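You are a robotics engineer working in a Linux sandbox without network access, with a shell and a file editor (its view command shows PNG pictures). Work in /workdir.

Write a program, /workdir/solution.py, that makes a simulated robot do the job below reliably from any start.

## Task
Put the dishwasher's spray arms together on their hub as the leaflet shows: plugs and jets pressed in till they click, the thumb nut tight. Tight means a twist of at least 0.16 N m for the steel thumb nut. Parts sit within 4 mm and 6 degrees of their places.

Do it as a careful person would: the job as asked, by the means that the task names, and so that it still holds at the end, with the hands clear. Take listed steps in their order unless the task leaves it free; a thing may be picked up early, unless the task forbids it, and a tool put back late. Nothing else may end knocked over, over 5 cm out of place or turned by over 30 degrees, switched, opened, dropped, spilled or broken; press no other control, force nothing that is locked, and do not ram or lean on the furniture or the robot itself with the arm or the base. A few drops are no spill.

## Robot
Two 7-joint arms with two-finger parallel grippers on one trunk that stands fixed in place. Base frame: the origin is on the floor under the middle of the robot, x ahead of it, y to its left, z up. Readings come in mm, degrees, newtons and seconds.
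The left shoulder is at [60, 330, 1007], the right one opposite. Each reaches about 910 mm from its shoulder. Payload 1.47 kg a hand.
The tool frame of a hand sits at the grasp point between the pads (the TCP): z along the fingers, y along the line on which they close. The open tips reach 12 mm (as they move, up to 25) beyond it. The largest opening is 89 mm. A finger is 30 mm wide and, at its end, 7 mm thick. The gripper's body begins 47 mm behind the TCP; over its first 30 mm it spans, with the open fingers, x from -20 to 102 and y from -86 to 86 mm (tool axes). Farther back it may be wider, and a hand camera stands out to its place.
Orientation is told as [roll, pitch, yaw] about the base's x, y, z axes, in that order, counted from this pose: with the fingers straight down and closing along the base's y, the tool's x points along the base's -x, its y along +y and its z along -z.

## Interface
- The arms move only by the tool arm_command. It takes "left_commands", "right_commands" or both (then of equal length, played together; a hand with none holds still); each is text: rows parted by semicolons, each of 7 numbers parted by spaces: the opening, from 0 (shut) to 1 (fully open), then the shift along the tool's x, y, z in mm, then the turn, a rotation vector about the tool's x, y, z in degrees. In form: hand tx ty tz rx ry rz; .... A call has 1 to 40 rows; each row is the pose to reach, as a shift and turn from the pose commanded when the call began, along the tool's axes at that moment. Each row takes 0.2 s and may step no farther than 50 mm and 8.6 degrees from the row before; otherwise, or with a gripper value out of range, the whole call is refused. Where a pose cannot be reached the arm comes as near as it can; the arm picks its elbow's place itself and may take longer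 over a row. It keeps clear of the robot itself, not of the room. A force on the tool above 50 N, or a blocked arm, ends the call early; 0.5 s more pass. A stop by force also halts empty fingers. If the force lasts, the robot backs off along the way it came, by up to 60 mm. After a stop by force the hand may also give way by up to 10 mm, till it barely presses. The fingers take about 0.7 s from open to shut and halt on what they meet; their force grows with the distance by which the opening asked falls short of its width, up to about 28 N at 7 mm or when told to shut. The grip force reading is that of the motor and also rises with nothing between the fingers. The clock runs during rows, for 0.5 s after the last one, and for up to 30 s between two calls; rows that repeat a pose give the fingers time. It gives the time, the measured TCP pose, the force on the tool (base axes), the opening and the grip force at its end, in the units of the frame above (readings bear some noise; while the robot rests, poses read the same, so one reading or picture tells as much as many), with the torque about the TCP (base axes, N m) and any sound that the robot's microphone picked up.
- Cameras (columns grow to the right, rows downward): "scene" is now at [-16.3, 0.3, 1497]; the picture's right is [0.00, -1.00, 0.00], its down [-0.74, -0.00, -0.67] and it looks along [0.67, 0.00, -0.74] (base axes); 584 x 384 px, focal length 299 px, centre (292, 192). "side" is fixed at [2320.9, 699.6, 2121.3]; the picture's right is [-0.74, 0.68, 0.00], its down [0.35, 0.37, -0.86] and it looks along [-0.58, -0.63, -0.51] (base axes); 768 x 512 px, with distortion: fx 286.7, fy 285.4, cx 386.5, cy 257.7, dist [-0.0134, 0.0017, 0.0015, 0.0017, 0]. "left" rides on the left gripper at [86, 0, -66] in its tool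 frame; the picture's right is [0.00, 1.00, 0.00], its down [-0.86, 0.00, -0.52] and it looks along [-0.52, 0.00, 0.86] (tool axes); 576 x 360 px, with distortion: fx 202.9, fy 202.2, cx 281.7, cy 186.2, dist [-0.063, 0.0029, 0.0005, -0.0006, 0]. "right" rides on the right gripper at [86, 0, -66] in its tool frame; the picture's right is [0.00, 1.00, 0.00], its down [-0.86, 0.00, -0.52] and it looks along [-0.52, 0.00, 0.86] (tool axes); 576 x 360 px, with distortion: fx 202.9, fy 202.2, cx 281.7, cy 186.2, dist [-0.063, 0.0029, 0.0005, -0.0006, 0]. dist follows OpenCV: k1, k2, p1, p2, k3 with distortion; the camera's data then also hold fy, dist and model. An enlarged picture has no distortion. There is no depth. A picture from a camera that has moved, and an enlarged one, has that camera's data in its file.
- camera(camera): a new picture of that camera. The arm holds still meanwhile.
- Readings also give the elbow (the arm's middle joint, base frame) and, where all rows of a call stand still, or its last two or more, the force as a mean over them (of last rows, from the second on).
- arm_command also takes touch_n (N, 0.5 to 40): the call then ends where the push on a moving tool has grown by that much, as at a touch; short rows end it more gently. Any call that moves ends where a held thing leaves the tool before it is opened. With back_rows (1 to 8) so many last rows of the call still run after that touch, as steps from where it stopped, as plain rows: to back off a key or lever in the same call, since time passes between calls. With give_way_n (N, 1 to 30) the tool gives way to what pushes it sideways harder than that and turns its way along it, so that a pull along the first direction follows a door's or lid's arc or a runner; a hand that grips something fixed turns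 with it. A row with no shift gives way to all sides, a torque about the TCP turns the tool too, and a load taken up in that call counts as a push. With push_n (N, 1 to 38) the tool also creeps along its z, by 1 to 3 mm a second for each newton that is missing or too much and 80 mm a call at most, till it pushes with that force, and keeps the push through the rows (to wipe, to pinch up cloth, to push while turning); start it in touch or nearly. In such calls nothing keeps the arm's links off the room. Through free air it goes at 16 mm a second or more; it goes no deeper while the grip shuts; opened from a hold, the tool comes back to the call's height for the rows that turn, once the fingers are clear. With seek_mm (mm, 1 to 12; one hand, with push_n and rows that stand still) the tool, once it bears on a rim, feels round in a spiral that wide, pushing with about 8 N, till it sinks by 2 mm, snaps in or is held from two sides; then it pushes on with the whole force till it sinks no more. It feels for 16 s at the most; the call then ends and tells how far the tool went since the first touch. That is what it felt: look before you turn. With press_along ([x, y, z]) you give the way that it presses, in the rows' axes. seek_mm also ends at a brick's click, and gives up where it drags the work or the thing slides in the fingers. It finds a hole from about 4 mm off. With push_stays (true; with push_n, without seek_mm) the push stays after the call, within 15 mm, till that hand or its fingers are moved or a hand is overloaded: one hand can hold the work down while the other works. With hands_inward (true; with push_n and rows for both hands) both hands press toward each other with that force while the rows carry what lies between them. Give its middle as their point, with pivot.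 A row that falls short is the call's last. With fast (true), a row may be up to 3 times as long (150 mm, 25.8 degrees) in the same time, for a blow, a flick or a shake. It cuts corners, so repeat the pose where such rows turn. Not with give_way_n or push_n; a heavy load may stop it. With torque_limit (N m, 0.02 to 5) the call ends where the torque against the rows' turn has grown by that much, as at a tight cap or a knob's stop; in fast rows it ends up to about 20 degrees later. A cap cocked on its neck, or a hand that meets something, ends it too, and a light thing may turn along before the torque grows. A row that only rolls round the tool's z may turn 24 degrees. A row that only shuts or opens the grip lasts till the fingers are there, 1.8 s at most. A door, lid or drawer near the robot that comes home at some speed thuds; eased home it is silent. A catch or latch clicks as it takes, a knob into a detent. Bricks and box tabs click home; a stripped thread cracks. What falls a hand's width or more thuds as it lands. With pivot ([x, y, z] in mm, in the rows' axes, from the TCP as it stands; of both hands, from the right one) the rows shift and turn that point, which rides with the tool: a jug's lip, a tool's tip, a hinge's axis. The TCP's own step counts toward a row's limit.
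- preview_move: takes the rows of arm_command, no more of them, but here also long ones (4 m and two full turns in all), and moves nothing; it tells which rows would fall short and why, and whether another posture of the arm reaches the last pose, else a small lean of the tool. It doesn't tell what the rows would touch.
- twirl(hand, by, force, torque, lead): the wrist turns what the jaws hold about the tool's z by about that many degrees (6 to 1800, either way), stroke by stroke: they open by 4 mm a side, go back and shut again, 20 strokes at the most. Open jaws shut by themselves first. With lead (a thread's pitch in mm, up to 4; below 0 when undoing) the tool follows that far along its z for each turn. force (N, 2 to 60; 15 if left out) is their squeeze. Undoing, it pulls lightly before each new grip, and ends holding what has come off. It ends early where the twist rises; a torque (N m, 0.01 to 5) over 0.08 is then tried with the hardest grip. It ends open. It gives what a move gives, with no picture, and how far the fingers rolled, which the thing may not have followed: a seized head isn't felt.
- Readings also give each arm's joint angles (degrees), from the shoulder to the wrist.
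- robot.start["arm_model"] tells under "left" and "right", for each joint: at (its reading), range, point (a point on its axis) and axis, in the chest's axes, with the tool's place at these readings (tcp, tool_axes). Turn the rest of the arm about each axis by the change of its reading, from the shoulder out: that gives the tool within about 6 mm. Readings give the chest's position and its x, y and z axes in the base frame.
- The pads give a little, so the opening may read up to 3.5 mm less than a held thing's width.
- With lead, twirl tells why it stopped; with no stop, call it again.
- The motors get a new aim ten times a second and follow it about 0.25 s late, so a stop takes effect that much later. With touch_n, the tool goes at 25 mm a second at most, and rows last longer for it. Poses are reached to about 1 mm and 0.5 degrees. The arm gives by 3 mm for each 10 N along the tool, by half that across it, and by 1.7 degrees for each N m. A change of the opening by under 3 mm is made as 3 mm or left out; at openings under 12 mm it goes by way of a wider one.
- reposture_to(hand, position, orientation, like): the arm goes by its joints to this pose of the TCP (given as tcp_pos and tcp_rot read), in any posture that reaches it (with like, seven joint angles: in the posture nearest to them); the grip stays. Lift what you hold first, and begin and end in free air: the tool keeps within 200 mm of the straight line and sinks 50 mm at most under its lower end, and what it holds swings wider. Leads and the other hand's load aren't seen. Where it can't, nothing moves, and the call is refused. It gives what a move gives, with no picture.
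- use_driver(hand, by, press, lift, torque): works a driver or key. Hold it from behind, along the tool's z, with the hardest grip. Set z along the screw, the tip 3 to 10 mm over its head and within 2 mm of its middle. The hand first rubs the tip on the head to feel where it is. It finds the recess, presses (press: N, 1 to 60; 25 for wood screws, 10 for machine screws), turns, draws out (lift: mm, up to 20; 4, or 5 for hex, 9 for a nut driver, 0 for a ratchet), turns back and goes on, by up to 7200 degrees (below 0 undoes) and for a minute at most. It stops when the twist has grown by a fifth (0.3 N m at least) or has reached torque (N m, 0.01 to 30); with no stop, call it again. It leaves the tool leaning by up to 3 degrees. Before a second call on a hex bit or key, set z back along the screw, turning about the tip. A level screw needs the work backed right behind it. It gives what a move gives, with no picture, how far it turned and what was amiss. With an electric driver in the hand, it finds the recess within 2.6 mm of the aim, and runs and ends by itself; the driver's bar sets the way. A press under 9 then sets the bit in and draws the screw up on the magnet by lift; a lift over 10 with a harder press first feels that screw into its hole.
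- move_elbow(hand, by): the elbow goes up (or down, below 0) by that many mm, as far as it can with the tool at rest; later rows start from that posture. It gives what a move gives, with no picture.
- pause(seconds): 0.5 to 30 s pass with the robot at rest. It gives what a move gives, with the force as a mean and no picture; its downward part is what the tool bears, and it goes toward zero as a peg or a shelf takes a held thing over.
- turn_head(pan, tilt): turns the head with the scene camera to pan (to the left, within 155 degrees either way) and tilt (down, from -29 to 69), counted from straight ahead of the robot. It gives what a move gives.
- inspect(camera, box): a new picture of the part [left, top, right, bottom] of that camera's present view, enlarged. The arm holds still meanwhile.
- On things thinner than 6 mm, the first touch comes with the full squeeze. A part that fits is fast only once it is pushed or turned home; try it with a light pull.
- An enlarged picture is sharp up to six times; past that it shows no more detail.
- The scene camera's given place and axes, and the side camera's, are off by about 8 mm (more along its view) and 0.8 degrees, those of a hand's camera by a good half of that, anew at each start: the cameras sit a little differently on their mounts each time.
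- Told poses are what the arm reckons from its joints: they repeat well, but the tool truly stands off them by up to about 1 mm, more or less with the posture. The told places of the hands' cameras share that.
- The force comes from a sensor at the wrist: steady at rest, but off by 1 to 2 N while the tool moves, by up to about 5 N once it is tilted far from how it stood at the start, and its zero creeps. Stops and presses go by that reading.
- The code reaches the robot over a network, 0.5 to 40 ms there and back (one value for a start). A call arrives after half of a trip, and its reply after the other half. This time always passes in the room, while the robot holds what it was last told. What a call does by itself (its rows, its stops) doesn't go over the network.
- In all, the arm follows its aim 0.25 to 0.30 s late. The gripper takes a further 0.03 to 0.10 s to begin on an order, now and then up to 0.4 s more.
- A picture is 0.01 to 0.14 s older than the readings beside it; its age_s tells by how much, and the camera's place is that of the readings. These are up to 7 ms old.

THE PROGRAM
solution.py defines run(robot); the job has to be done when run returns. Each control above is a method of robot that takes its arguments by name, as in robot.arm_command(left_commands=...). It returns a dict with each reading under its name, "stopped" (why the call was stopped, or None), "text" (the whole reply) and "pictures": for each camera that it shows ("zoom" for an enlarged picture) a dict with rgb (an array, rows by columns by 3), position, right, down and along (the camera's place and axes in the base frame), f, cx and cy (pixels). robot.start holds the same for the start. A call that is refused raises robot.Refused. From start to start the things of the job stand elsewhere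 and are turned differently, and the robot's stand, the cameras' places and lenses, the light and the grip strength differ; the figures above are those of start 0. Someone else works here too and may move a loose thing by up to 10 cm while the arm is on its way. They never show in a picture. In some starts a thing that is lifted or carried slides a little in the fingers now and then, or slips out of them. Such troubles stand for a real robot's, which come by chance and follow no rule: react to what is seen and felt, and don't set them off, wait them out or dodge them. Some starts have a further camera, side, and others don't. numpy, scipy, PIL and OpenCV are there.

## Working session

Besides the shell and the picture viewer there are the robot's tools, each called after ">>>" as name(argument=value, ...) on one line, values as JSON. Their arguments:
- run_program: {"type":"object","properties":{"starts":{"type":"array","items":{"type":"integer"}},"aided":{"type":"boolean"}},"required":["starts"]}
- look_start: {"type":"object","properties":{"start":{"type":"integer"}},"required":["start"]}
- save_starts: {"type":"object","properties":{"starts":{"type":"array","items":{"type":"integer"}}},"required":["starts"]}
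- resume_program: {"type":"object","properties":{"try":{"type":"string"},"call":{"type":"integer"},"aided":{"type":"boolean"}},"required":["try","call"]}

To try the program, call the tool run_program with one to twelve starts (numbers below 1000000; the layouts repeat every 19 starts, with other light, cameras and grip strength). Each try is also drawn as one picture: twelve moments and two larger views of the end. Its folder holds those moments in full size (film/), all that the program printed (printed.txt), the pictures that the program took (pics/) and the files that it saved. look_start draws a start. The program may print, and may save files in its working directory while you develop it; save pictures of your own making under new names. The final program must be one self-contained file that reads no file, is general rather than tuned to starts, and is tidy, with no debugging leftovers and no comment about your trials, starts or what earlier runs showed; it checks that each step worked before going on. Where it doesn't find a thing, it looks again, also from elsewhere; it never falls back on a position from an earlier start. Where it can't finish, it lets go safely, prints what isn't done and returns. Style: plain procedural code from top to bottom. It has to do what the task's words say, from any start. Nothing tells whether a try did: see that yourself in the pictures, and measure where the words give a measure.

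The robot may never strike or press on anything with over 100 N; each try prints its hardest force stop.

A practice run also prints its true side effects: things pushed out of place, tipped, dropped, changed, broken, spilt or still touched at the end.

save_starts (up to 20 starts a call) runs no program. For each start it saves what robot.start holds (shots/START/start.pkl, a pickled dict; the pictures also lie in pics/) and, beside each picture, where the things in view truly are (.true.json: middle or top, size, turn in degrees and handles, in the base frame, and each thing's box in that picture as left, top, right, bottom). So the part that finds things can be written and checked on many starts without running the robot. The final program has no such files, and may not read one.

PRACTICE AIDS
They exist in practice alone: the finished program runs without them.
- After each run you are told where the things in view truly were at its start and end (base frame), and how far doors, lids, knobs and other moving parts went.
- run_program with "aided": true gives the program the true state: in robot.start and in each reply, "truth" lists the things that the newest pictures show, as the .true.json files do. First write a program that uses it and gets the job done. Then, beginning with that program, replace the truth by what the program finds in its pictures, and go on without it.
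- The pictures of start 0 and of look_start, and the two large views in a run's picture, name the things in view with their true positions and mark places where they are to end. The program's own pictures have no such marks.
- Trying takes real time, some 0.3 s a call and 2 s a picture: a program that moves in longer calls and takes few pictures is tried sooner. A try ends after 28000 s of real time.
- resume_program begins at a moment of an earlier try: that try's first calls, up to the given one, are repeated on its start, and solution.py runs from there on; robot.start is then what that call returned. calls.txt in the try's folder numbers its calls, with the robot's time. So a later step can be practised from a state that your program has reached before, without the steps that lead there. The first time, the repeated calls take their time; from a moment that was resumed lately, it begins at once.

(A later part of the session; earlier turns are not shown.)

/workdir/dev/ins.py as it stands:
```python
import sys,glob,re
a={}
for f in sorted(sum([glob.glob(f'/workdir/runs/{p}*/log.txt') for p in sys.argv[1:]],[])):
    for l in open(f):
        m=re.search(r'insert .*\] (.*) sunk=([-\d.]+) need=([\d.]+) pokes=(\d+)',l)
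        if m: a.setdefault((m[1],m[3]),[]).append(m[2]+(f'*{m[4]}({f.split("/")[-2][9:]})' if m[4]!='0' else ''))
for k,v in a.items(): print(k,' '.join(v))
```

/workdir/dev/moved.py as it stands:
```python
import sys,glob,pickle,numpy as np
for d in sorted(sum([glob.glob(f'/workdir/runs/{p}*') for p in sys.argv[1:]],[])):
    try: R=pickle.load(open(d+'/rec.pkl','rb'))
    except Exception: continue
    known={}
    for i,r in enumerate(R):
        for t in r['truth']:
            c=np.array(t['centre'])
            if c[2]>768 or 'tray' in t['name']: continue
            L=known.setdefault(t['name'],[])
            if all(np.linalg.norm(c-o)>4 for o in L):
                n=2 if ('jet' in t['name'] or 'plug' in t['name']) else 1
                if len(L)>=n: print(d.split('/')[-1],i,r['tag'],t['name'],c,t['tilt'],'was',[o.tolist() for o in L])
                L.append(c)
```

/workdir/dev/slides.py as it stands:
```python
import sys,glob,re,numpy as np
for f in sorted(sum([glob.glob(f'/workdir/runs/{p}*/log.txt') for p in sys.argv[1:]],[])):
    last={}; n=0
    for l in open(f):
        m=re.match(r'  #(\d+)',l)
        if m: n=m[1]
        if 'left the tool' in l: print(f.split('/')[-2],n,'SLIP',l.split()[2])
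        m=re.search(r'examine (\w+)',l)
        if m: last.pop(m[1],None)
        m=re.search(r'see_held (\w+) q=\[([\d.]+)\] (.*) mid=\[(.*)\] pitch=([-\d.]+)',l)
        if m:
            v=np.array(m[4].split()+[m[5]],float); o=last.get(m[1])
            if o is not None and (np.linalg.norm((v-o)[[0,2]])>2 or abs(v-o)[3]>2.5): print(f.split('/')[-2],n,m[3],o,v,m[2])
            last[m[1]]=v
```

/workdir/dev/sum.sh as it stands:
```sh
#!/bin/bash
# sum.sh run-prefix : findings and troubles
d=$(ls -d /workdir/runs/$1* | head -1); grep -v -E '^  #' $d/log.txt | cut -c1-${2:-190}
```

>>> run_program(starts=[301,302,303,304,305,306,307,308,309,310,311,312], aided=true)

```text
start 301: the program ran to its end; ended at 832 s after 609 calls; force stops 0; side effects: none; picture: runs/036_start301/film.png
truly, at the start (base frame, mm): spray arm hub middle [765.0, 197.0, 805.0], turned -94.0 degrees; bearing ring middle [580.0, -202.0, 750.0], turned 0.0 degrees; thick wash arm middle [606.0, 161.0, 763.0], turned -90.0 degrees; thin rinse arm middle [536.0, 161.0, 762.0], turned -90.0 degrees; end plug middle [642.0, -204.0, 761.0], turned 0.0 degrees; end plug middle [642.0, -273.0, 761.0], turned -179.0 degrees; blue rinse jet middle [705.0, -203.0, 758.0], turned 0.0 degrees; blue rinse jet middle [760.0, -273.0, 758.0], turned 0.0 degrees; yellow rinse jet middle [705.0, -273.0, 758.0], turned 0.0 degrees; yellow rinse jet middle [760.0, -203.0, 758.0], turned 0.0 degrees; steel thumb nut middle [580.0, -276.0, 753.0], turned 0.0 degrees; spray arm tray middle [572.0, 161.0, 747.0], turned -90.0 degrees; jet tray middle [675.0, -238.0, 747.0], turned -90.0 degrees
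truly, at the end (base frame, mm): spray arm hub middle [738.0, 90.0, 805.0], turned -90.0 degrees; bearing ring middle [738.0, 90.0, 781.0], turned 12.0 degrees; thick wash arm middle [739.0, 90.0, 806.0], turned -89.0 degrees; thin rinse arm middle [738.0, 89.0, 843.0], turned -90.0 degrees; end plug middle [734.0, 298.0, 806.0], turned -179.0 degrees; end plug middle [743.0, -119.0, 806.0], turned 1.0 degrees; blue rinse jet middle [739.0, -81.0, 859.0], turned -24.0 degrees; blue rinse jet middle [737.0, 259.0, 859.0], turned 11.0 degrees; yellow rinse jet middle [737.0, 169.0, 859.0], turned 2.0 degrees; yellow rinse jet middle [738.0, 9.0, 859.0], turned -16.0 degrees; steel thumb nut middle [738.0, 90.0, 871.0], turned -18.0 degrees; jet tray middle [675.0, -238.0, 747.0], turned -90.0 degrees; spray arm tray middle [572.0, 161.0, 747.0], turned -90.0 degrees

start 302: the program ran to its end; ended at 868 s after 624 calls; force stops 0; side effects: none; picture: runs/036_start302/film.png
truly, at the start (base frame, mm): spray arm hub middle [763.0, 179.0, 805.0], turned -94.0 degrees; bearing ring middle [551.0, -183.0, 750.0], turned 1.0 degrees; thick wash arm middle [601.0, 184.0, 763.0], turned -93.0 degrees; thin rinse arm middle [531.0, 187.0, 762.0], turned -93.0 degrees; end plug middle [613.0, -184.0, 761.0], turned 1.0 degrees; end plug middle [613.0, -253.0, 761.0], turned -179.0 degrees; blue rinse jet middle [676.0, -183.0, 758.0], turned 1.0 degrees; blue rinse jet middle [731.0, -253.0, 758.0], turned 1.0 degrees; yellow rinse jet middle [676.0, -253.0, 758.0], turned 1.0 degrees; yellow rinse jet middle [731.0, -183.0, 758.0], turned 1.0 degrees; steel thumb nut middle [551.0, -257.0, 753.0], turned 1.0 degrees; spray arm tray middle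 [567.0, 185.0, 747.0], turned -93.0 degrees
truly, at the end (base frame, mm): spray arm hub middle [731.0, 90.0, 805.0], turned -90.0 degrees; bearing ring middle [732.0, 90.0, 781.0], turned 11.0 degrees; thick wash arm middle [732.0, 90.0, 806.0], turned -92.0 degrees; thin rinse arm middle [732.0, 89.0, 843.0], turned -92.0 degrees; end plug middle [740.0, 298.0, 806.0], turned 178.0 degrees; end plug middle [725.0, -119.0, 806.0], turned -2.0 degrees; blue rinse jet middle [738.0, 259.0, 859.0], turned -2.0 degrees; blue rinse jet middle [726.0, -81.0, 859.0], turned -22.0 degrees; yellow rinse jet middle [735.0, 169.0, 859.0], turned -3.0 degrees; yellow rinse jet middle [729.0, 9.0, 859.0], turned -23.0 degrees; steel thumb nut middle [731.0, 90.0, 871.0], turned -22.0 degrees; spray arm tray middle [567.0, 185.0, 747.0], turned -93.0 degrees; jet tray middle [646.0, -219.0, 747.0], turned -89.0 degrees

start 303: the program ran to its end; ended at 858 s after 635 calls; force stops 0; side effects: none; picture: runs/036_start303/film.png
truly, at the start (base frame, mm): spray arm hub middle [768.0, 185.0, 805.0], turned -98.0 degrees; bearing ring middle [604.0, -180.0, 750.0], turned -2.0 degrees; thick wash arm middle [600.0, 190.0, 763.0], turned -93.0 degrees; thin rinse arm middle [530.0, 193.0, 762.0], turned -93.0 degrees; end plug middle [666.0, -185.0, 761.0], turned -2.0 degrees; end plug middle [663.0, -254.0, 761.0], turned 178.0 degrees; blue rinse jet middle [729.0, -188.0, 758.0], turned -2.0 degrees; blue rinse jet middle [781.0, -260.0, 758.0], turned -2.0 degrees; yellow rinse jet middle [726.0, -258.0, 758.0], turned -2.0 degrees; yellow rinse jet middle [784.0, -190.0, 758.0], turned -2.0 degrees; steel thumb nut middle [601.0, -254.0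, 753.0], turned -2.0 degrees; spray arm tray middle [566.0, 191.0, 747.0], turned -93.0 degrees; jet tray middle [698.0, -221.0, 747.0], turned -92.0 degrees
truly, at the end (base frame, mm): spray arm hub middle [732.0, 89.0, 805.0], turned -93.0 degrees; bearing ring middle [732.0, 89.0, 781.0], turned 14.0 degrees; thick wash arm middle [733.0, 89.0, 806.0], turned -92.0 degrees; thin rinse arm middle [733.0, 89.0, 843.0], turned -92.0 degrees; end plug middle [739.0, 298.0, 806.0], turned 178.0 degrees; end plug middle [726.0, -120.0, 806.0], turned -2.0 degrees; blue rinse jet middle [740.0, 259.0, 859.0], turned -3.0 degrees; blue rinse jet middle [725.0, -81.0, 859.0], turned -24.0 degrees; yellow rinse jet middle [736.0, 169.0, 859.0], turned -5.0 degrees; yellow rinse jet middle [729.0, 9.0, 859.0], turned -23.0 degrees; steel thumb nut middle [732.0, 89.0, 871.0], turned -40.0 degrees; spray arm tray middle [566.0, 191.0, 747.0], turned -93.0 degrees; jet tray middle [698.0, -221.0, 747.0], turned -92.0 degrees

start 304: the program ran to its end; ended at 871 s after 640 calls; force stops 0; side effects: none; picture: runs/036_start304/film.png
truly, at the start (base frame, mm): spray arm hub middle [777.0, 122.0, 805.0], turned -91.0 degrees; bearing ring middle [600.0, -178.0, 750.0], turned -1.0 degrees; thick wash arm middle [592.0, 141.0, 763.0], turned -91.0 degrees; thin rinse arm middle [522.0, 143.0, 762.0], turned -91.0 degrees; end plug middle [662.0, -181.0, 761.0], turned -1.0 degrees; end plug middle [661.0, -250.0, 761.0], turned 179.0 degrees; blue rinse jet middle [725.0, -182.0, 758.0], turned -1.0 degrees; blue rinse jet middle [779.0, -254.0, 758.0], turned -1.0 degrees; yellow rinse jet middle [724.0, -252.0, 758.0], turned -1.0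 degrees; yellow rinse jet middle [780.0, -184.0, 758.0], turned -1.0 degrees; steel thumb nut middle [599.0, -252.0, 753.0], turned -1.0 degrees; jet tray middle [695.0, -217.0, 747.0], turned -91.0 degrees; spray arm tray middle [558.0, 142.0, 747.0], turned -91.0 degrees
truly, at the end (base frame, mm): spray arm hub middle [736.0, 86.0, 805.0], turned -95.0 degrees; bearing ring middle [736.0, 85.0, 781.0], turned 10.0 degrees; thick wash arm middle [737.0, 86.0, 806.0], turned -91.0 degrees; thin rinse arm middle [737.0, 85.0, 843.0], turned -90.0 degrees; end plug middle [741.0, 294.0, 806.0], turned 179.0 degrees; end plug middle [733.0, -123.0, 806.0], turned -1.0 degrees; blue rinse jet middle [737.0, 255.0, 859.0], turned -3.0 degrees; blue rinse jet middle [736.0, -85.0, 859.0], turned -22.0 degrees; yellow rinse jet middle [737.0, 165.0, 859.0], turned -3.0 degrees; yellow rinse jet middle [737.0, 5.0, 859.0], turned -20.0 degrees; steel thumb nut middle [736.0, 86.0, 871.0], turned -20.0 degrees; spray arm tray middle [558.0, 142.0, 747.0], turned -91.0 degrees; jet tray middle [695.0, -217.0, 747.0], turned -91.0 degrees

start 305: the program ran to its end; ended at 860 s after 618 calls; force stops 0; side effects: none; picture: runs/036_start305/film.png
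truly, at the start (base frame, mm): spray arm hub middle [763.0, 133.0, 805.0], turned -91.0 degrees; bearing ring middle [539.0, -188.0, 750.0], turned -6.0 degrees; thick wash arm middle [615.0, 192.0, 763.0], turned -91.0 degrees; thin rinse arm middle [545.0, 193.0, 762.0], turned -91.0 degrees; end plug middle [600.0, -197.0, 761.0], turned -6.0 degrees; end plug middle [593.0, -265.0, 761.0], turned 174.0 degrees; blue rinse jet middle [663.0, -203.0, 758.0], turned -6.0 degrees; blue rinse jet middle [710.0, -278.0, 758.0], turned -6.0 degrees; yellow rinse jet middle [655.0, -273.0, 758.0], turned -6.0 degrees; yellow rinse jet middle [717.0, -209.0, 758.0], turned -6.0 degrees; steel thumb nut middle [531.0, -261.0, 753.0], turned -6.0 degrees; spray arm tray middle [581.0, 192.0, 747.0], turned -91.0 degrees; jet tray middle [629.0, -235.0, 747.0], turned -96.0 degrees
truly, at the end (base frame, mm): spray arm hub middle [747.0, 90.0, 805.0], turned -95.0 degrees; bearing ring middle [747.0, 90.0, 781.0], turned 7.0 degrees; thick wash arm middle [748.0, 90.0, 806.0], turned -91.0 degrees; thin rinse arm middle [748.0, 90.0, 843.0], turned -90.0 degrees; end plug middle [751.0, 299.0, 806.0], turned 179.0 degrees; end plug middle [744.0, -119.0, 806.0], turned -1.0 degrees; blue rinse jet middle [749.0, 260.0, 859.0], turned -4.0 degrees; blue rinse jet middle [746.0, -80.0, 859.0], turned -27.0 degrees; yellow rinse jet middle [747.0, 10.0, 859.0], turned -21.0 degrees; yellow rinse jet middle [748.0, 170.0, 859.0], turned -11.0 degrees; steel thumb nut middle [747.0, 90.0, 871.0], turned -27.0 degrees; jet tray middle [629.0, -235.0, 747.0], turned -96.0 degrees; spray arm tray middle [581.0, 192.0, 747.0], turned -91.0 degrees

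start 306: the program ran to its end; ended at 855 s after 630 calls; force stops 0; side effects: none; picture: runs/036_start306/film.png
truly, at the start (base frame, mm): spray arm hub middle [770.0, 124.0, 805.0], turned -95.0 degrees; bearing ring middle [549.0, -192.0, 750.0], turned 15.0 degrees; thick wash arm middle [606.0, 225.0, 763.0], turned -92.0 degrees; thin rinse arm middle [536.0, 228.0, 762.0], turned -92.0 degrees; end plug middle [609.0, -178.0, 761.0], turned 15.0 degrees; end plug middle [627.0, -245.0, 761.0], turned -165.0 degrees; blue rinse jet middle [670.0, -161.0, 758.0], turned 15.0 degrees; blue rinse jet middle [741.0, -214.0, 758.0], turned 15.0 degrees; yellow rinse jet middle [688.0, -228.0, 758.0], turned 15.0 degrees; yellow rinse jet middle [723.0, -147.0, 758.0], turned 15.0 degrees; steel thumb nut middle [568.0, -263.0, 753.0], turned 15.0 degrees; spray arm tray middle [572.0, 227.0, 747.0], turned -92.0 degrees; jet tray middle [650.0, -203.0, 747.0], turned -75.0 degrees
truly, at the end (base frame, mm): spray arm hub middle [749.0, 87.0, 805.0], turned -94.0 degrees; bearing ring middle [749.0, 87.0, 781.0], turned 27.0 degrees; thick wash arm middle [750.0, 87.0, 806.0], turned -92.0 degrees; thin rinse arm middle [750.0, 86.0, 843.0], turned -91.0 degrees; end plug middle [758.0, 295.0, 806.0], turned 178.0 degrees; end plug middle [742.0, -122.0, 806.0], turned -2.0 degrees; blue rinse jet middle [751.0, 256.0, 859.0], turned 11.0 degrees; blue rinse jet middle [748.0, -84.0, 859.0], turned -7.0 degrees; yellow rinse jet middle [750.0, 166.0, 859.0], turned 12.0 degrees; yellow rinse jet middle [749.0, 6.0, 859.0], turned -8.0 degrees; steel thumb nut middle [749.0, 87.0, 871.0], turned -14.0 degrees; spray arm tray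 middle [572.0, 227.0, 747.0], turned -92.0 degrees; jet tray middle [650.0, -203.0, 747.0], turned -75.0 degrees

start 307: the program ran to its end; ended at 862 s after 619 calls; force stops 0; side effects: none; picture: runs/036_start307/film.png
truly, at the start (base frame, mm): spray arm hub middle [761.0, 236.0, 805.0], turned -90.0 degrees; bearing ring middle [601.0, -70.0, 750.0], turned -7.0 degrees; thick wash arm middle [606.0, 275.0, 763.0], turned -88.0 degrees; thin rinse arm middle [536.0, 273.0, 762.0], turned -88.0 degrees; end plug middle [662.0, -79.0, 761.0], turned -7.0 degrees; end plug middle [654.0, -148.0, 761.0], turned 173.0 degrees; blue rinse jet middle [725.0, -86.0, 758.0], turned -7.0 degrees; blue rinse jet middle [771.0, -162.0, 758.0], turned -7.0 degrees; yellow rinse jet middle [717.0, -156.0, 758.0], turned -7.0 degrees; yellow rinse jet middle [779.0, -93.0, 758.0], turned -7.0 degrees; steel thumb nut middle [592.0, -143.0, 753.0], turned -7.0 degrees; spray arm tray middle [572.0, 274.0, 747.0], turned -88.0 degrees; jet tray middle [691.0, -118.0, 747.0], turned -97.0 degrees
truly, at the end (base frame, mm): spray arm hub middle [741.0, 91.0, 805.0], turned -85.0 degrees; bearing ring middle [741.0, 92.0, 781.0], turned -3.0 degrees; thick wash arm middle [742.0, 91.0, 806.0], turned -87.0 degrees; thin rinse arm middle [742.0, 91.0, 843.0], turned -88.0 degrees; end plug middle [732.0, 300.0, 806.0], turned -177.0 degrees; end plug middle [751.0, -117.0, 806.0], turned 3.0 degrees; blue rinse jet middle [747.0, -79.0, 859.0], turned -39.0 degrees; blue rinse jet middle [736.0, 261.0, 859.0], turned -4.0 degrees; yellow rinse jet middle [739.0, 171.0, 859.0], turned -11.0 degrees; yellow rinse jet middle [744.0, 11.0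, 859.0], turned -31.0 degrees; steel thumb nut middle [741.0, 91.0, 871.0], turned -37.0 degrees; spray arm tray middle [572.0, 274.0, 747.0], turned -88.0 degrees; jet tray middle [691.0, -117.0, 747.0], turned -97.0 degrees

start 308: the program ran to its end; ended at 890 s after 641 calls; force stops 0; side effects: none; picture: runs/036_start308/film.png
truly, at the start (base frame, mm): spray arm hub middle [765.0, 196.0, 805.0], turned -99.0 degrees; bearing ring middle [526.0, -57.0, 750.0], turned -2.0 degrees; thick wash arm middle [597.0, 299.0, 763.0], turned -91.0 degrees; thin rinse arm middle [527.0, 301.0, 762.0], turned -91.0 degrees; end plug middle [588.0, -61.0, 761.0], turned -2.0 degrees; end plug middle [586.0, -130.0, 761.0], turned 179.0 degrees; blue rinse jet middle [651.0, -62.0, 758.0], turned -2.0 degrees; blue rinse jet middle [704.0, -134.0, 758.0], turned -2.0 degrees; yellow rinse jet middle [649.0, -132.0, 758.0], turned -2.0 degrees; yellow rinse jet middle [706.0, -64.0, 758.0], turned -2.0 degrees; steel thumb nut middle [524.0, -131.0, 753.0], turned -2.0 degrees; spray arm tray middle [563.0, 300.0, 747.0], turned -91.0 degrees; jet tray middle [620.0, -97.0, 747.0], turned -92.0 degrees
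truly, at the end (base frame, mm): spray arm hub middle [729.0, 83.0, 805.0], turned -103.0 degrees; bearing ring middle [729.0, 84.0, 781.0], turned -4.0 degrees; thick wash arm middle [730.0, 83.0, 806.0], turned -91.0 degrees; thin rinse arm middle [730.0, 83.0, 843.0], turned -92.0 degrees; end plug middle [732.0, 292.0, 806.0], turned 179.0 degrees; end plug middle [728.0, -126.0, 806.0], turned -1.0 degrees; blue rinse jet middle [724.0, -87.0, 859.0], turned -42.0 degrees; blue rinse jet middle [735.0, 253.0, 859.0], turned -7.0 degrees; yellow rinse jet middle [732.0, 163.0, 859.0], turned -16.0 degrees; yellow rinse jet middle [727.0, 3.0, 859.0], turned -30.0 degrees; steel thumb nut middle [729.0, 83.0, 871.0], turned -36.0 degrees; spray arm tray middle [563.0, 300.0, 747.0], turned -91.0 degrees; jet tray middle [620.0, -96.0, 747.0], turned -91.0 degrees

start 309: the program ran to its end; ended at 818 s after 610 calls; force stops 0; side effects: none; picture: runs/036_start309/film.png
truly, at the start (base frame, mm): spray arm hub middle [768.0, 110.0, 805.0], turned -97.0 degrees; bearing ring middle [595.0, -185.0, 750.0], turned 0.0 degrees; thick wash arm middle [606.0, 211.0, 763.0], turned -93.0 degrees; thin rinse arm middle [536.0, 214.0, 762.0], turned -93.0 degrees; end plug middle [657.0, -188.0, 761.0], turned -1.0 degrees; end plug middle [656.0, -257.0, 761.0], turned 180.0 degrees; blue rinse jet middle [720.0, -188.0, 758.0], turned 0.0 degrees; blue rinse jet middle [774.0, -258.0, 758.0], turned 0.0 degrees; yellow rinse jet middle [719.0, -258.0, 758.0], turned 0.0 degrees; yellow rinse jet middle [775.0, -188.0, 758.0], turned 0.0 degrees; steel thumb nut middle [594.0, -259.0, 753.0], turned 0.0 degrees; jet tray middle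 [690.0, -222.0, 747.0], turned -90.0 degrees; spray arm tray middle [572.0, 213.0, 747.0], turned -93.0 degrees
truly, at the end (base frame, mm): spray arm hub middle [745.0, 86.0, 805.0], turned -95.0 degrees; bearing ring middle [745.0, 87.0, 781.0], turned 15.0 degrees; thick wash arm middle [745.0, 86.0, 806.0], turned -92.0 degrees; thin rinse arm middle [745.0, 85.0, 843.0], turned -92.0 degrees; end plug middle [753.0, 294.0, 806.0], turned 178.0 degrees; end plug middle [738.0, -123.0, 806.0], turned -2.0 degrees; blue rinse jet middle [750.0, 255.0, 859.0], turned -2.0 degrees; blue rinse jet middle [740.0, -84.0, 859.0], turned -25.0 degrees; yellow rinse jet middle [747.0, 165.0, 859.0], turned -4.0 degrees; yellow rinse jet middle [743.0, 6.0, 859.0], turned -21.0 degrees; steel thumb nut middle [745.0, 86.0, 871.0], turned -19.0 degrees; spray arm tray middle [572.0, 213.0, 747.0], turned -93.0 degrees; jet tray middle [690.0, -222.0, 747.0], turned -90.0 degrees

start 310: the program ran to its end; ended at 857 s after 624 calls; force stops 0; side effects: none; picture: runs/036_start310/film.png
truly, at the start (base frame, mm): spray arm hub middle [759.0, 129.0, 805.0], turned -87.0 degrees; bearing ring middle [553.0, -102.0, 750.0], turned -4.0 degrees; thick wash arm middle [603.0, 240.0, 763.0], turned -92.0 degrees; thin rinse arm middle [533.0, 243.0, 762.0], turned -92.0 degrees; end plug middle [615.0, -109.0, 761.0], turned -4.0 degrees; end plug middle [610.0, -178.0, 761.0], turned 176.0 degrees; blue rinse jet middle [677.0, -113.0, 758.0], turned -4.0 degrees; blue rinse jet middle [727.0, -187.0, 758.0], turned -4.0 degrees; yellow rinse jet middle [672.0, -183.0, 758.0], turned -4.0 degrees; yellow rinse jet middle [732.0, -117.0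, 758.0], turned -4.0 degrees; steel thumb nut middle [548.0, -176.0, 753.0], turned -4.0 degrees; jet tray middle [645.0, -146.0, 747.0], turned -94.0 degrees; spray arm tray middle [569.0, 242.0, 747.0], turned -92.0 degrees
truly, at the end (base frame, mm): spray arm hub middle [735.0, 86.0, 805.0], turned -92.0 degrees; bearing ring middle [734.0, 86.0, 781.0], turned 2.0 degrees; thick wash arm middle [736.0, 85.0, 806.0], turned -92.0 degrees; thin rinse arm middle [735.0, 85.0, 843.0], turned -90.0 degrees; end plug middle [741.0, 294.0, 806.0], turned 178.0 degrees; end plug middle [730.0, -123.0, 806.0], turned -2.0 degrees; blue rinse jet middle [734.0, -85.0, 859.0], turned -36.0 degrees; blue rinse jet middle [736.0, 255.0, 859.0], turned -3.0 degrees; yellow rinse jet middle [736.0, 165.0, 859.0], turned -14.0 degrees; yellow rinse jet middle [735.0, 5.0, 859.0], turned -30.0 degrees; steel thumb nut middle [735.0, 86.0, 871.0], turned -31.0 degrees; spray arm tray middle [569.0, 242.0, 747.0], turned -92.0 degrees; jet tray middle [645.0, -146.0, 747.0], turned -94.0 degrees

start 311: the program ran to its end; ended at 852 s after 609 calls; force stops 0; side effects: none; picture: runs/036_start311/film.png
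truly, at the start (base frame, mm): spray arm hub middle [758.0, 145.0, 805.0], turned -91.0 degrees; bearing ring middle [595.0, -177.0, 750.0], turned -3.0 degrees; thick wash arm middle [606.0, 164.0, 763.0], turned -89.0 degrees; thin rinse arm middle [536.0, 162.0, 762.0], turned -89.0 degrees; end plug middle [657.0, -183.0, 761.0], turned -3.0 degrees; end plug middle [652.0, -252.0, 761.0], turned 177.0 degrees; blue rinse jet middle [719.0, -186.0, 758.0], turned -3.0 degrees; blue rinse jet middle [770.0, -259.0, 758.0], turned -3.0 degrees; yellow rinse jet middle [715.0, -256.0, 758.0], turned -3.0 degrees; yellow rinse jet middle [774.0, -190.0, 758.0], turned -3.0 degrees; steel thumb nut middle [590.0, -251.0, 753.0], turned -3.0 degrees; spray arm tray middle [572.0, 163.0, 747.0], turned -89.0 degrees; jet tray middle [687.0, -220.0, 747.0], turned -93.0 degrees
truly, at the end (base frame, mm): spray arm hub middle [741.0, 87.0, 805.0], turned -93.0 degrees; bearing ring middle [742.0, 87.0, 781.0], turned 14.0 degrees; thick wash arm middle [742.0, 87.0, 806.0], turned -88.0 degrees; thin rinse arm middle [742.0, 86.0, 843.0], turned -86.0 degrees; end plug middle [734.0, 295.0, 806.0], turned -178.0 degrees; end plug middle [750.0, -122.0, 806.0], turned 2.0 degrees; blue rinse jet middle [753.0, -83.0, 859.0], turned -23.0 degrees; blue rinse jet middle [730.0, 256.0, 859.0], turned 8.0 degrees; yellow rinse jet middle [736.0, 166.0, 859.0], turned 0.0 degrees; yellow rinse jet middle [747.0, 6.0, 859.0], turned -14.0 degrees; steel thumb nut middle [741.0, 87.0, 871.0], turned -27.0 degrees; spray arm tray middle [572.0, 163.0, 747.0], turned -89.0 degrees; jet tray middle [688.0, -220.0, 747.0], turned -93.0 degrees

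start 312: the program ran to its end; ended at 885 s after 633 calls; force stops 0; side effects: none; picture: runs/036_start312/film.png
truly, at the start (base frame, mm): spray arm hub middle [768.0, 130.0, 805.0], turned -92.0 degrees; bearing ring middle [535.0, -179.0, 750.0], turned 13.0 degrees; thick wash arm middle [607.0, 185.0, 763.0], turned -86.0 degrees; thin rinse arm middle [537.0, 181.0, 762.0], turned -86.0 degrees; end plug middle [596.0, -168.0, 761.0], turned 13.0 degrees; end plug middle [611.0, -235.0, 761.0], turned -167.0 degrees; blue rinse jet middle [657.0, -153.0, 758.0], turned 13.0 degrees; blue rinse jet middle [726.0, -210.0, 758.0], turned 13.0 degrees; yellow rinse jet middle [673.0, -222.0, 758.0], turned 13.0 degrees; yellow rinse jet middle [711.0, -141.0, 758.0], turned 13.0 degrees; steel thumb nut middle [551.0, -251.0, 753.0], turned 13.0 degrees; spray arm tray middle [573.0, 183.0, 747.0], turned -86.0 degrees; jet tray middle [636.0, -194.0, 747.0], turned -77.0 degrees
truly, at the end (base frame, mm): spray arm hub middle [742.0, 91.0, 805.0], turned -86.0 degrees; bearing ring middle [743.0, 91.0, 781.0], turned 25.0 degrees; thick wash arm middle [743.0, 91.0, 806.0], turned -86.0 degrees; thin rinse arm middle [742.0, 90.0, 843.0], turned -86.0 degrees; end plug middle [729.0, 299.0, 806.0], turned -176.0 degrees; end plug middle [757.0, -118.0, 806.0], turned 4.0 degrees; blue rinse jet middle [730.0, 260.0, 859.0], turned 12.0 degrees; blue rinse jet middle [755.0, -80.0, 859.0], turned -7.0 degrees; yellow rinse jet middle [737.0, 170.0, 859.0], turned 13.0 degrees; yellow rinse jet middle [748.0, 10.0, 859.0], turned -7.0 degrees; steel thumb nut middle [742.0, 91.0, 871.0], turned -6.0 degrees; spray arm tray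 middle [573.0, 183.0, 747.0], turned -86.0 degrees; jet tray middle [637.0, -194.0, 747.0], turned -77.0 degrees
```

```bash
cd /workdir && for d in runs/036_*; do echo "== $d"; cat $d/printed.txt | tail -8; done; dev/sum.sh 036 2>/dev/null | head -5; python3 dev/ins.py 036 2>&1 | tail -30
```

```text
== runs/036_start301
== runs/036_start302
== runs/036_start303
== runs/036_start304
== runs/036_start305
== runs/036_start306
== runs/036_start307
== runs/036_start308
== runs/036_start309
== runs/036_start310
== runs/036_start311
== runs/036_start312
== getting ready # 0 cpu 0
== checking the right camera # 2 cpu 0
> 10 calibrate right ring q=[0.95, 0.98, 0.97, 0.97, 0.96, 0.96, 0.93] [2.34, -2.63, 5.75, -0.01, 0.08, -0.0] table=737.3
== checking the left camera # 23 cpu 2
> 21 calibrate left thick arm q=[0.82, 0.84, 0.88, 0.87, 0.9, 0.81, 0.85] [4.42, 7.6, 3.04, 0.12, 0.0, -0.02] table=740.2
('ring', '24.0') 74.3 84.5 84.3 84.7 84.0 83.7 83.3 83.5 84.4 83.9 84.1 84.4
('thick arm', '24.0') 81.2 81.7 82.4 82.1 81.4 81.6 82.0 81.5 81.4 81.2 81.3 81.1
('plug', '6.5') 10.0 11.1 10.9 9.2 10.8 10.2 10.8 10.6 10.3 11.2 10.1 10.4 9.9 11.9 10.2 10.8 11.0 9.5 11.7 11.1 10.6 10.1 9.4 12.1
('thin arm', '24.0') 43.1 43.6 43.3 43.7 43.2 43.8 43.6 43.5 43.5 43.1 42.8 42.7
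('blue jet', '10.1') 12.7 13.6 12.7 13.7 13.6 13.9 14.1 13.7 13.6 14.3 13.8 14.4 14.4 14.7 14.4 14.3 12.8 12.7 14.1 14.8 14.1 14.8 13.3 13.3
('yellow jet', '6.3') 9.0 8.9 8.7 8.9 10.0 9.4 10.0 9.6 9.6 9.4 10.2 10.1 10.8 10.2 9.6 9.3 8.4 8.5 10.6 10.8 10.6 10.9 8.8 9.2
```

View /workdir/runs/036_start312/film.png

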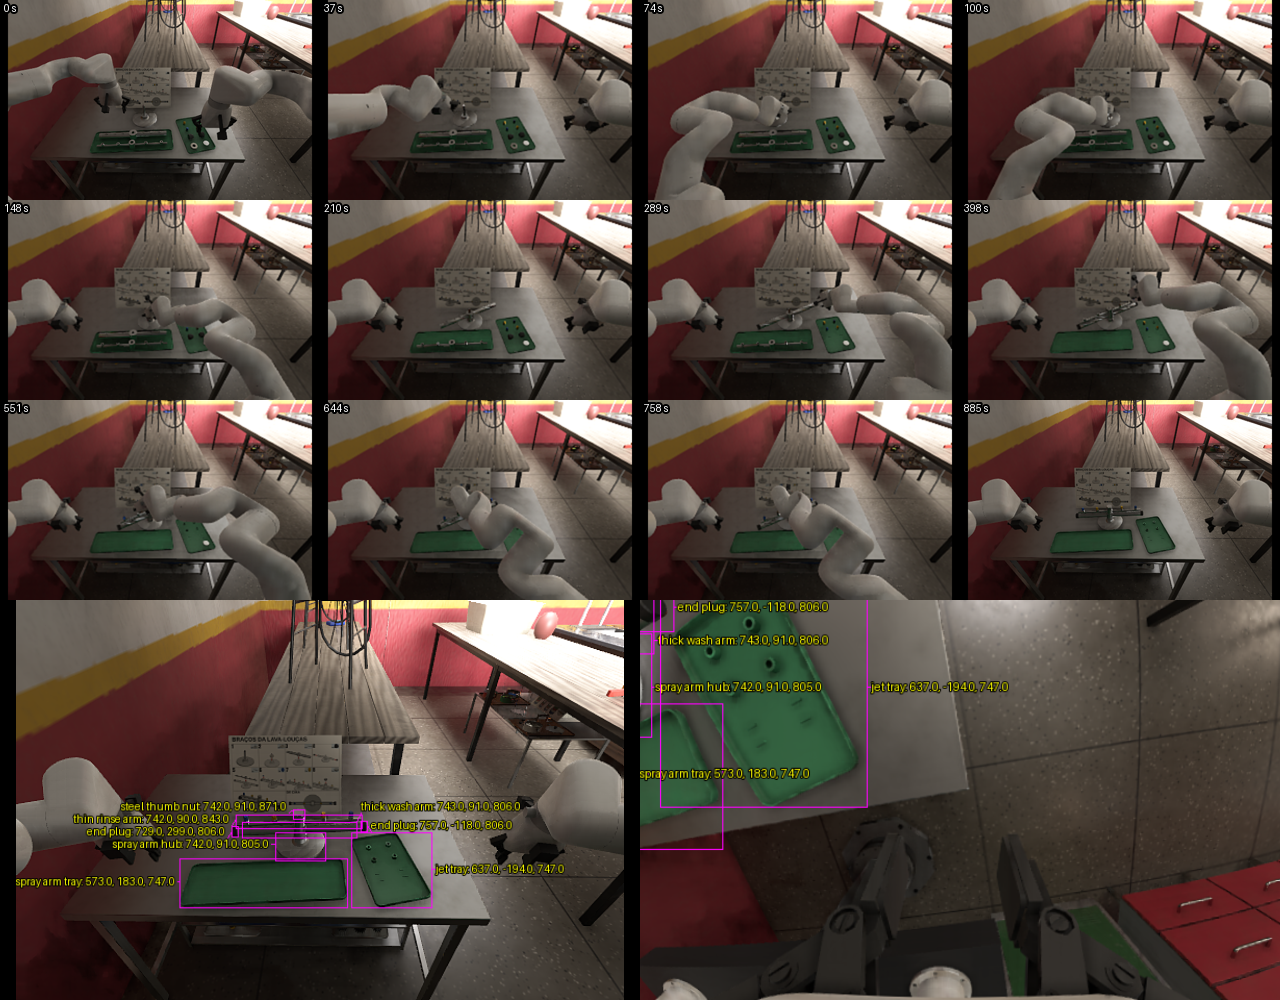

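```bash
cd /workdir && ls; ls runs | head -30; ls dev; ls shots 2>/dev/null | head -30; ls runs/001_* runs/001_*/pics 2>/dev/null | head -60
```

```text
__pycache__
bak
dev
pics
runs
shots
solution.py
src
start0
002_start0
003_start0
004_start0
005_start0
006_start0
007_start0
008_start0
009_start0
010_start0
011_start14
011_start9
012_start3
013_start3
014_start3
015_start3
016_start1
016_start4
017_start14
018_start14
019_start14
020_start14
021_start14
022_start10
022_start18
022_start3
022_start9
023_start9
024_start9
025_start9
026_start10
L.sh
a1.py
base0.py
build.sh
c1.py
cal1.py
dbg.py
e1.py
e2.py
e3.py
e4.py
e5.py
e6.py
e7.py
e8.py
e9.py
ed.py
geo.py
ins.py
j1.py
kin.py
lint.py
log.sh
mont.py
moved.py
off.py
p1.py
p2.py
p3.py
recs.py
res.py
slides.py
sum.sh
t_end.py
t_ex.py
t_held.py
t_nut.py
tr.sh
0
1
10
11
12
13
14
15
16
17
18
2
3
4
5
6
7
8
9
```

```bash
cd /workdir && for d in runs/036_*; do echo "== $d"; grep -iE "twist|tighten|click|snap" $d/log.txt | tail -12 | cut -c1-160 | head -14; done | head -80; python3 dev/moved.py 036; python3 dev/slides.py 036
```

```text
== runs/036_start301
  #241 t=292.4 l p=610.3 300.7 818 r=0.5 24.2 123.1 F=-12.4 16.8 1.4 T=0.29 0.14 -0.02 w=0.0 j=-14 22 12 120 33 31 -87  heard: snap
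  #241 t=292.4 r p=849.9 -124.6 820 r=45.4 3.3 -54.8 F=7 -14.3 0.9 T=-0.23 -0.03 -0.18 w=0.0 j=-4 64 28 66 6 14 -130  heard: snap
  #242 t=294.9 l p=612 300.7 817.4 r=0.6 23.8 123.5 F=-17.4 22.9 1.8 T=0.38 0.16 -0.03 w=0.0 j=-13 22 12 119 33 31 -86  heard: snap
  #242 t=294.9 r p=848.4 -124.7 821.6 r=45.5 2.8 -55.6 F=10 -21.6 1.1 T=-0.3 -0.11 -0.27 w=0.0 j=-4 64 27 68 6 12 -129  heard: snap
  #329 t=398.4 r p=822.7 -57.3 892.9 r=0.4 42.5 -159.8 F=0.1 -0.4 3.7 T=0.03 0.03 0.03 w=0.0 j=19 51 1 73 -2 14 1  heard: snap | stopped in row 18 (right hand):
  #370 t=446.0 r p=647.5 231.3 893.1 r=0.5 42.5 -135.7 F=0.1 -0.2 2.3 T=0.03 -0.02 0 w=0.0 j=43 51 0 72 -1 14 0  heard: snap | stopped in row 17 (right hand): t
  #408 t=490.7 r p=776.6 17.6 897.2 r=0.1 42.4 -154.1 F=-0.2 -0.2 3 T=0 0.06 0.01 w=0.0 j=26 48 0 78 -1 12 0  heard: snap | stopped in row 17 (right hand): the 
  #449 t=536.5 r p=692.5 155.6 897.2 r=0.5 42.4 -141.9 F=-0.2 0.1 1.9 T=0.03 0.04 0.01 w=0.0 j=37 48 0 78 -2 12 1  heard: snap | stopped in row 17 (right hand):
== runs/036_start302
  #241 t=296.2 l p=604.8 300.9 817.3 r=0.3 24.2 123 F=-12 16 1.2 T=0.25 0.17 -0.02 w=0.0 j=-12 21 11 121 35 31 -88  heard: snap, snap
  #241 t=296.2 r p=842.3 -123.3 822.3 r=45.3 3 -55.3 F=6.9 -14.2 1.7 T=-0.26 -0.01 -0.25 w=0.0 j=1 60 20 69 24 13 -140  heard: snap, snap
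  #328 t=395.3 r p=815.9 -54.8 892.6 r=0.2 42.5 -159.7 F=-0.7 0.6 3.3 T=-0.02 0.03 -0.03 w=0.0 j=20 50 0 76 -1 12 0  heard: snap | stopped in row 18 (right hand
  #368 t=444.4 r p=639.5 232.8 892.6 r=0.3 42.7 -136.1 F=-0.3 0.1 3.5 T=-0.06 -0.01 -0.08 w=0.0 j=44 50 -0 75 -1 12 2  heard: snap | stopped in row 17 (right ha
  #416 t=502.2 r p=770.3 19.9 897 r=0.7 43 -153.4 F=-0.2 -0.1 3 T=-0.04 0.07 -0.02 w=0.0 j=26 46 -0 81 -1 10 1  heard: snap | stopped in row 22 (right hand): th
  #464 t=560.9 r p=684.9 156.1 897.1 r=0.2 42.8 -142.2 F=-0.7 -0.1 2.8 T=-0.01 0.01 -0.03 w=0.0 j=38 46 0 81 -2 10 1  heard: snap | stopped in row 22 (right han
== runs/036_start303
  #240 t=281.3 l p=605.1 300.4 815.6 r=0.7 23.7 123.5 F=-16.8 23.7 1.5 T=0.36 0.2 -0.01 w=0.0 j=-19 22 18 121 30 30 -84  heard: snap
  #240 t=281.3 r p=840.7 -124.7 821.7 r=45.5 2.3 -56.4 F=10.7 -21.3 1.1 T=-0.23 -0.18 -0.33 w=0.0 j=1 60 20 71 24 11 -139  heard: snap
  #241 t=284.3 l p=605.3 301.2 815.3 r=0.7 23.4 123.7 F=-2.1 1.7 1.1 T=0.01 -0.08 0.02 w=0.0 j=-18 22 18 121 29 29 -83  heard: snap | stopped in row 10 (right h
  #241 t=284.3 r p=839.6 -124.8 823.1 r=45.5 1.9 -57 F=0.4 -1.1 -0.1 T=0.02 -0.04 0.01 w=0.0 j=2 59 19 72 23 10 -138  heard: snap | stopped in row 10 (right han
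  #329 t=384.2 r p=818 -56 892 r=0.1 42.8 -160.2 F=-0.3 -0.5 3.1 T=0.05 -0.05 0.04 w=0.0 j=20 50 0 75 -1 12 1  heard: snap | stopped in row 18 (right hand): the
  #370 t=433.6 r p=639.3 230.7 892.3 r=0 42.3 -135.8 F=0.1 -0.7 3.3 T=0.02 -0.01 0.02 w=0.0 j=43 50 1 75 -2 13 1  heard: snap | stopped in row 18 (right hand): 
  #410 t=479.2 r p=771.6 19.7 896.3 r=0.3 42.3 -153.6 F=-0.5 -0.6 2.4 T=0.02 -0.06 0.02 w=0.0 j=26 47 -0 80 -0 11 0  heard: snap | stopped in row 16 (right hand
  #457 t=534.5 r p=685.6 153 896.2 r=0.3 42.7 -141.9 F=-0.3 -0.1 2.1 T=0.05 -0.01 0.03 w=0.0 j=38 46 0 81 -0 10 0  heard: snap | stopped in row 22 (right hand):
== runs/036_start304
  #247 t=290.1 l p=607 294.7 818.1 r=0.3 23.9 123.6 F=-10.7 16.7 0.7 T=0.25 0.2 -0.03 w=0.0 j=-18 22 18 121 30 29 -84  heard: snap, snap
  #247 t=290.1 r p=848.2 -126.7 822.5 r=45.2 2.8 -55.1 F=8.2 -14.6 0.5 T=-0.21 -0.1 -0.22 w=0.0 j=1 62 20 67 23 14 -140  heard: snap, snap
  #345 t=404.4 r p=823.4 -57.9 893.1 r=0.3 43.4 -160.6 F=0.9 -0.5 4.7 T=-0.01 0.05 0.03 w=0.0 j=20 51 -0 74 -1 12 2  heard: snap | stopped in row 24 (right hand
  #394 t=467.2 r p=642.6 227.8 893.4 r=0.1 43 -136.5 F=0.4 -0.6 4.5 T=-0.06 0.07 0.02 w=0.0 j=43 50 1 75 -2 12 2  heard: snap | stopped in row 24 (right hand): 
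  #442 t=524.2 r p=775.8 16.3 897.5 r=-0.1 43.1 -153.9 F=-0.1 -0.1 2.9 T=-0.01 0.08 0.04 w=0.0 j=25 47 1 80 -1 10 0  heard: snap | stopped in row 22 (right hand
  #482 t=570.1 r p=688.1 151.4 897.5 r=-0.6 42.5 -142.8 F=-0.4 -0.1 3.4 T=-0.02 0.09 0.03 w=0.0 j=37 46 1 80 -0 11 0  heard: snap | stopped in row 17 (right han
== runs/036_start305
  #247 t=303.2 l p=618.8 300.5 818.5 r=0.2 24 123 F=-11.3 16.3 1.1 T=0.21 0.01 0.04 w=0.0 j=-19 24 18 118 28 30 -83  heard: snap, snap
  #247 t=303.2 r p=857.8 -123.3 820.2 r=45.4 3 -55.5 F=7.3 -14.1 0.7 T=-0.19 -0.14 -0.22 w=0.0 j=-3 66 27 63 5 15 -128  heard: snap, snap
  #334 t=405.7 r p=832.7 -54.5 892.2 r=0 42.8 -160.7 F=-0.7 -0.5 3.7 T=0.04 -0.04 0.03 w=0.0 j=20 53 -0 69 -0 15 0  heard: snap | stopped in row 18 (right hand)
  #374 t=452.9 r p=652 229.3 892.1 r=0.3 42.7 -136.4 F=-1.2 -0.6 3.7 T=0.04 -0.08 -0.03 w=0.0 j=43 52 0 72 -2 14 1  heard: snap | stopped in row 18 (right hand)
  #415 t=502.4 r p=785.5 21 896.6 r=-0.5 42.2 -154.6 F=-1.5 -0.2 2.8 T=0.03 -0.09 0 w=0.0 j=25 50 1 75 -1 14 1  heard: snap | stopped in row 17 (right hand): th
  #462 t=557.9 r p=700.2 155.4 896.5 r=0.2 43.1 -142.7 F=-1.4 -0.1 2.7 T=-0.03 -0.11 -0.06 w=0.0 j=37 49 0 77 -2 12 1  heard: snap | stopped in row 22 (right ha
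== runs/036_start306
  #247 t=294.5 l p=624.4 299.1 817.3 r=0.3 24.1 122.1 F=-10.9 16.5 1.9 T=0.2 0.18 -0.03 w=0.0 j=-18 25 17 116 28 31 -84  heard: snap, snap
  #247 t=294.5 r p=857.3 -128.4 820.7 r=45.4 2.8 -56.3 F=7.1 -14 0.6 T=-0.3 -0.19 -0.35 w=0.0 j=-3 65 26 64 5 14 -127  heard: snap, snap
  #335 t=396.6 r p=833.7 -60.5 892.7 r=0 42.5 -160.4 F=-0.4 0.5 2.9 T=-0.04 -0.06 -0.05 w=0.0 j=18 53 1 69 -1 15 -0  heard: snap | stopped in row 19 (right hand
  #375 t=443.7 r p=656.6 228.7 892.3 r=0 42.5 -136.6 F=-0.8 0.7 2.8 T=-0.05 -0.09 -0.1 w=0.0 j=42 53 1 70 -2 15 1  heard: snap | stopped in row 18 (right hand):
  #414 t=489.5 r p=787.4 16.3 896.5 r=-0.1 42.4 -154.4 F=-0.8 0.5 2.6 T=-0.03 -0.01 -0.04 w=0.0 j=25 50 1 75 -1 13 0  heard: snap | stopped in row 17 (right han
  #453 t=533.9 r p=703.7 152.8 896.7 r=-0.1 42.2 -142.9 F=-1 1.2 2.1 T=-0.07 -0.01 -0.08 w=0.0 j=36 49 1 75 -1 13 -0  heard: snap | stopped in row 17 (right han
== runs/036_start307
  #242 t=295.4 l p=611.4 300.2 817 r=-0.2 24.2 124.1 F=-10.6 15.9 -0.5 T=0.29 0.15 0.01 w=0.0 j=-19 22 18 121 30 28 -84  heard: snap
  #242 t=295.4 r p=855.2 -120.5 821.6 r=45.3 2.9 -54.3 F=9 -14.9 -0.2 T=-0.16 -0.09 -0.19 w=0.0 j=-3 66 27 64 6 15 -130  heard: snap
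  #243 t=298.0 l p=612.3 300.5 816.1 r=-0.1 23.8 124.4 F=-15.8 22.3 0.1 T=0.38 0.22 -0.01 w=0.0 j=-18 23 18 120 29 28 -83  heard: snap
  #243 t=298.0 r p=853.4 -120.8 823.3 r=45.4 2.4 -55 F=11.6 -21.5 0.6 T=-0.25 -0.14 -0.28 w=0.0 j=-3 65 26 65 6 14 -129  heard: snap
  #331 t=402.1 r p=828.7 -53.3 892.4 r=0.1 42.7 -160 F=-0.2 -0.5 2.7 T=0.07 0 0.06 w=0.0 j=20 52 0 70 -1 14 0  heard: snap | stopped in row 19 (right hand): the
  #371 t=450.6 r p=647.1 232.4 892.3 r=-0.1 42.7 -136.3 F=0.3 -0.4 2.6 T=0.05 0.01 0.04 w=0.0 j=43 52 1 72 -1 14 1  heard: snap | stopped in row 18 (right hand)
  #409 t=494.8 r p=780.5 22 896.7 r=0.4 42.4 -153.9 F=-0.1 -1.2 2.5 T=0.05 0.02 0.05 w=0.0 j=26 49 -0 76 -1 13 1  heard: snap | stopped in row 17 (right hand): 
  #457 t=554.7 r p=695 157.2 896.7 r=-0.3 43.6 -142.8 F=-0.3 -0.4 2.3 T=0.05 0 0.01 w=0.0 j=37 48 0 78 -1 10 1  heard: snap | stopped in row 23 (right hand): th
== runs/036_start308
  #255 t=321.1 l p=599.9 292.8 817.3 r=0.3 24.1 123.8 F=-9.9 15.5 0.1 T=0.19 0.24 -0.05 w=0.0 j=-18 21 18 123 31 28 -84  heard: snap
  #255 t=321.1 r p=842.7 -129.5 819.7 r=45.2 2.7 -55.2 F=8.1 -15.4 0.3 T=-0.07 -0.15 -0.16 w=0.0 j=0 61 20 70 24 13 -141  heard: snap
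  #257 t=326.7 l p=601.4 294.4 814.9 r=0.6 23.1 124.6 F=-0.5 1.9 -0.7 T=-0.15 0.09 -0.09 w=0.0 j=-17 21 18 122 29 28 -82  heard: snap | stopped in row 10 (right
  #257 t=326.7 r p=838.8 -129.9 823.4 r=45.3 1.7 -56.5 F=0.4 -1.8 0.1 T=0.1 0 0.06 w=0.0 j=1 59 20 72 23 10 -139  heard: snap | stopped in row 10 (right hand): 
  #346 t=431.1 r p=818.8 -60 891.6 r=0.3 42.9 -160.2 F=-0.4 -0.9 3 T=0.15 -0.05 0.1 w=0.0 j=19 50 0 76 -1 12 1  heard: snap | stopped in row 18 (right hand): th
  #386 t=477.5 r p=634.1 223.2 891.6 r=0.1 42.4 -136 F=-0.4 -1.1 3.3 T=0.16 0 0.08 w=0.0 j=44 48 0 78 -1 11 1  heard: snap | stopped in row 17 (right hand): the
  #425 t=522.0 r p=769.2 14.1 896.1 r=0 41.4 -153.7 F=-0.4 -1.4 2.3 T=0.15 -0.04 0.11 w=0.0 j=25 46 1 81 -1 12 0  heard: snap | stopped in row 17 (right hand): 
  #463 t=563.4 r p=683.1 148.5 896.2 r=0.2 41.2 -142 F=-0.8 -0.7 2.7 T=0.13 -0.01 0.06 w=0.0 j=37 45 1 82 -2 12 1  heard: snap | stopped in row 16 (right hand):
== runs/036_start309
  #244 t=287.2 l p=620.5 299.3 817 r=0.1 24 121.9 F=-11.3 15.3 0.3 T=0.34 0.25 -0.03 w=0.0 j=-18 24 17 118 28 30 -84  heard: snap
  #244 t=287.2 r p=853.3 -129 820.2 r=45.6 2.8 -56.3 F=6.6 -16 1 T=-0.17 -0.04 -0.13 w=0.0 j=-4 65 27 66 5 12 -127  heard: snap
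  #245 t=289.7 l p=622.1 298.8 815.3 r=0.2 23.5 122.2 F=-16.2 21.9 0.6 T=0.41 0.3 -0.05 w=0.0 j=-17 25 17 117 28 30 -83  heard: snap
  #245 t=289.7 r p=851.6 -129.1 822.8 r=45.7 2.2 -57 F=9.5 -23.2 1.6 T=-0.31 -0.13 -0.3 w=0.0 j=-4 64 26 68 5 11 -126  heard: snap
  #334 t=391.0 r p=830.3 -60.3 892.6 r=0.3 42.3 -160.7 F=-0.3 0 3.9 T=0.03 0.02 0.05 w=0.0 j=20 52 -0 70 -0 15 0  heard: snap | stopped in row 18 (right hand): 
  #375 t=438.6 r p=652 228.5 892.6 r=-0.2 42.7 -137 F=-0.5 -0.2 3.9 T=-0.01 0.02 0.01 w=0.0 j=43 52 1 72 -1 14 1  heard: snap | stopped in row 17 (right hand): 
  #414 t=482.2 r p=784.6 16.5 896.9 r=-0.2 42.3 -154.9 F=-0.5 -0.5 2.7 T=0.05 0 0.05 w=0.0 j=26 49 -0 76 -0 13 0  heard: snap | stopped in row 17 (right hand): 
  #454 t=526.8 r p=698.8 152.2 896.7 r=0.2 41.9 -142.5 F=-1 0 3.3 T=0.01 0.04 0.02 w=0.0 j=37 48 0 76 -0 13 -0  heard: snap | stopped in row 17 (right hand): th
== runs/036_start310
  #246 t=295.2 l p=607.1 296 817.9 r=0.7 24 123.9 F=-10.3 15.5 0.8 T=0.38 0.32 -0.06 w=0.0 j=-18 22 18 121 30 29 -84  heard: snap
  #246 t=295.2 r p=847.9 -127.2 820.2 r=45.4 2.9 -54.2 F=7.8 -15.6 -0.3 T=-0.13 -0.19 -0.23 w=0.0 j=-5 64 28 68 8 13 -132  heard: snap
  #247 t=297.8 l p=607.8 296 816.7 r=0.8 23.5 124.3 F=-16.3 23.1 1.8 T=0.48 0.37 -0.07 w=0.0 j=-18 22 17 121 29 29 -82  heard: snap
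  #247 t=297.8 r p=846 -126.9 821.9 r=45.5 2.5 -54.9 F=10.1 -22 0.6 T=-0.17 -0.22 -0.28 w=0.0 j=-4 63 27 69 8 12 -131  heard: snap
  #334 t=401.2 r p=819.3 -58.4 892.2 r=0 42.5 -160.4 F=-0.5 -0.6 2.2 T=0.09 -0.13 0.04 w=0.0 j=20 50 0 75 -1 13 0  heard: snap | stopped in row 18 (right hand):
  #376 t=450.5 r p=641.5 228.8 892.2 r=0.3 42.3 -136 F=-0.2 -0.8 2.6 T=0.12 -0.05 0.03 w=0.0 j=44 50 0 75 -1 13 1  heard: snap | stopped in row 18 (right hand):
036_start306 122 examine steel thumb nut [ 631. -192.  753.] 0 was [[568.0, -263.0, 753.0]]
```

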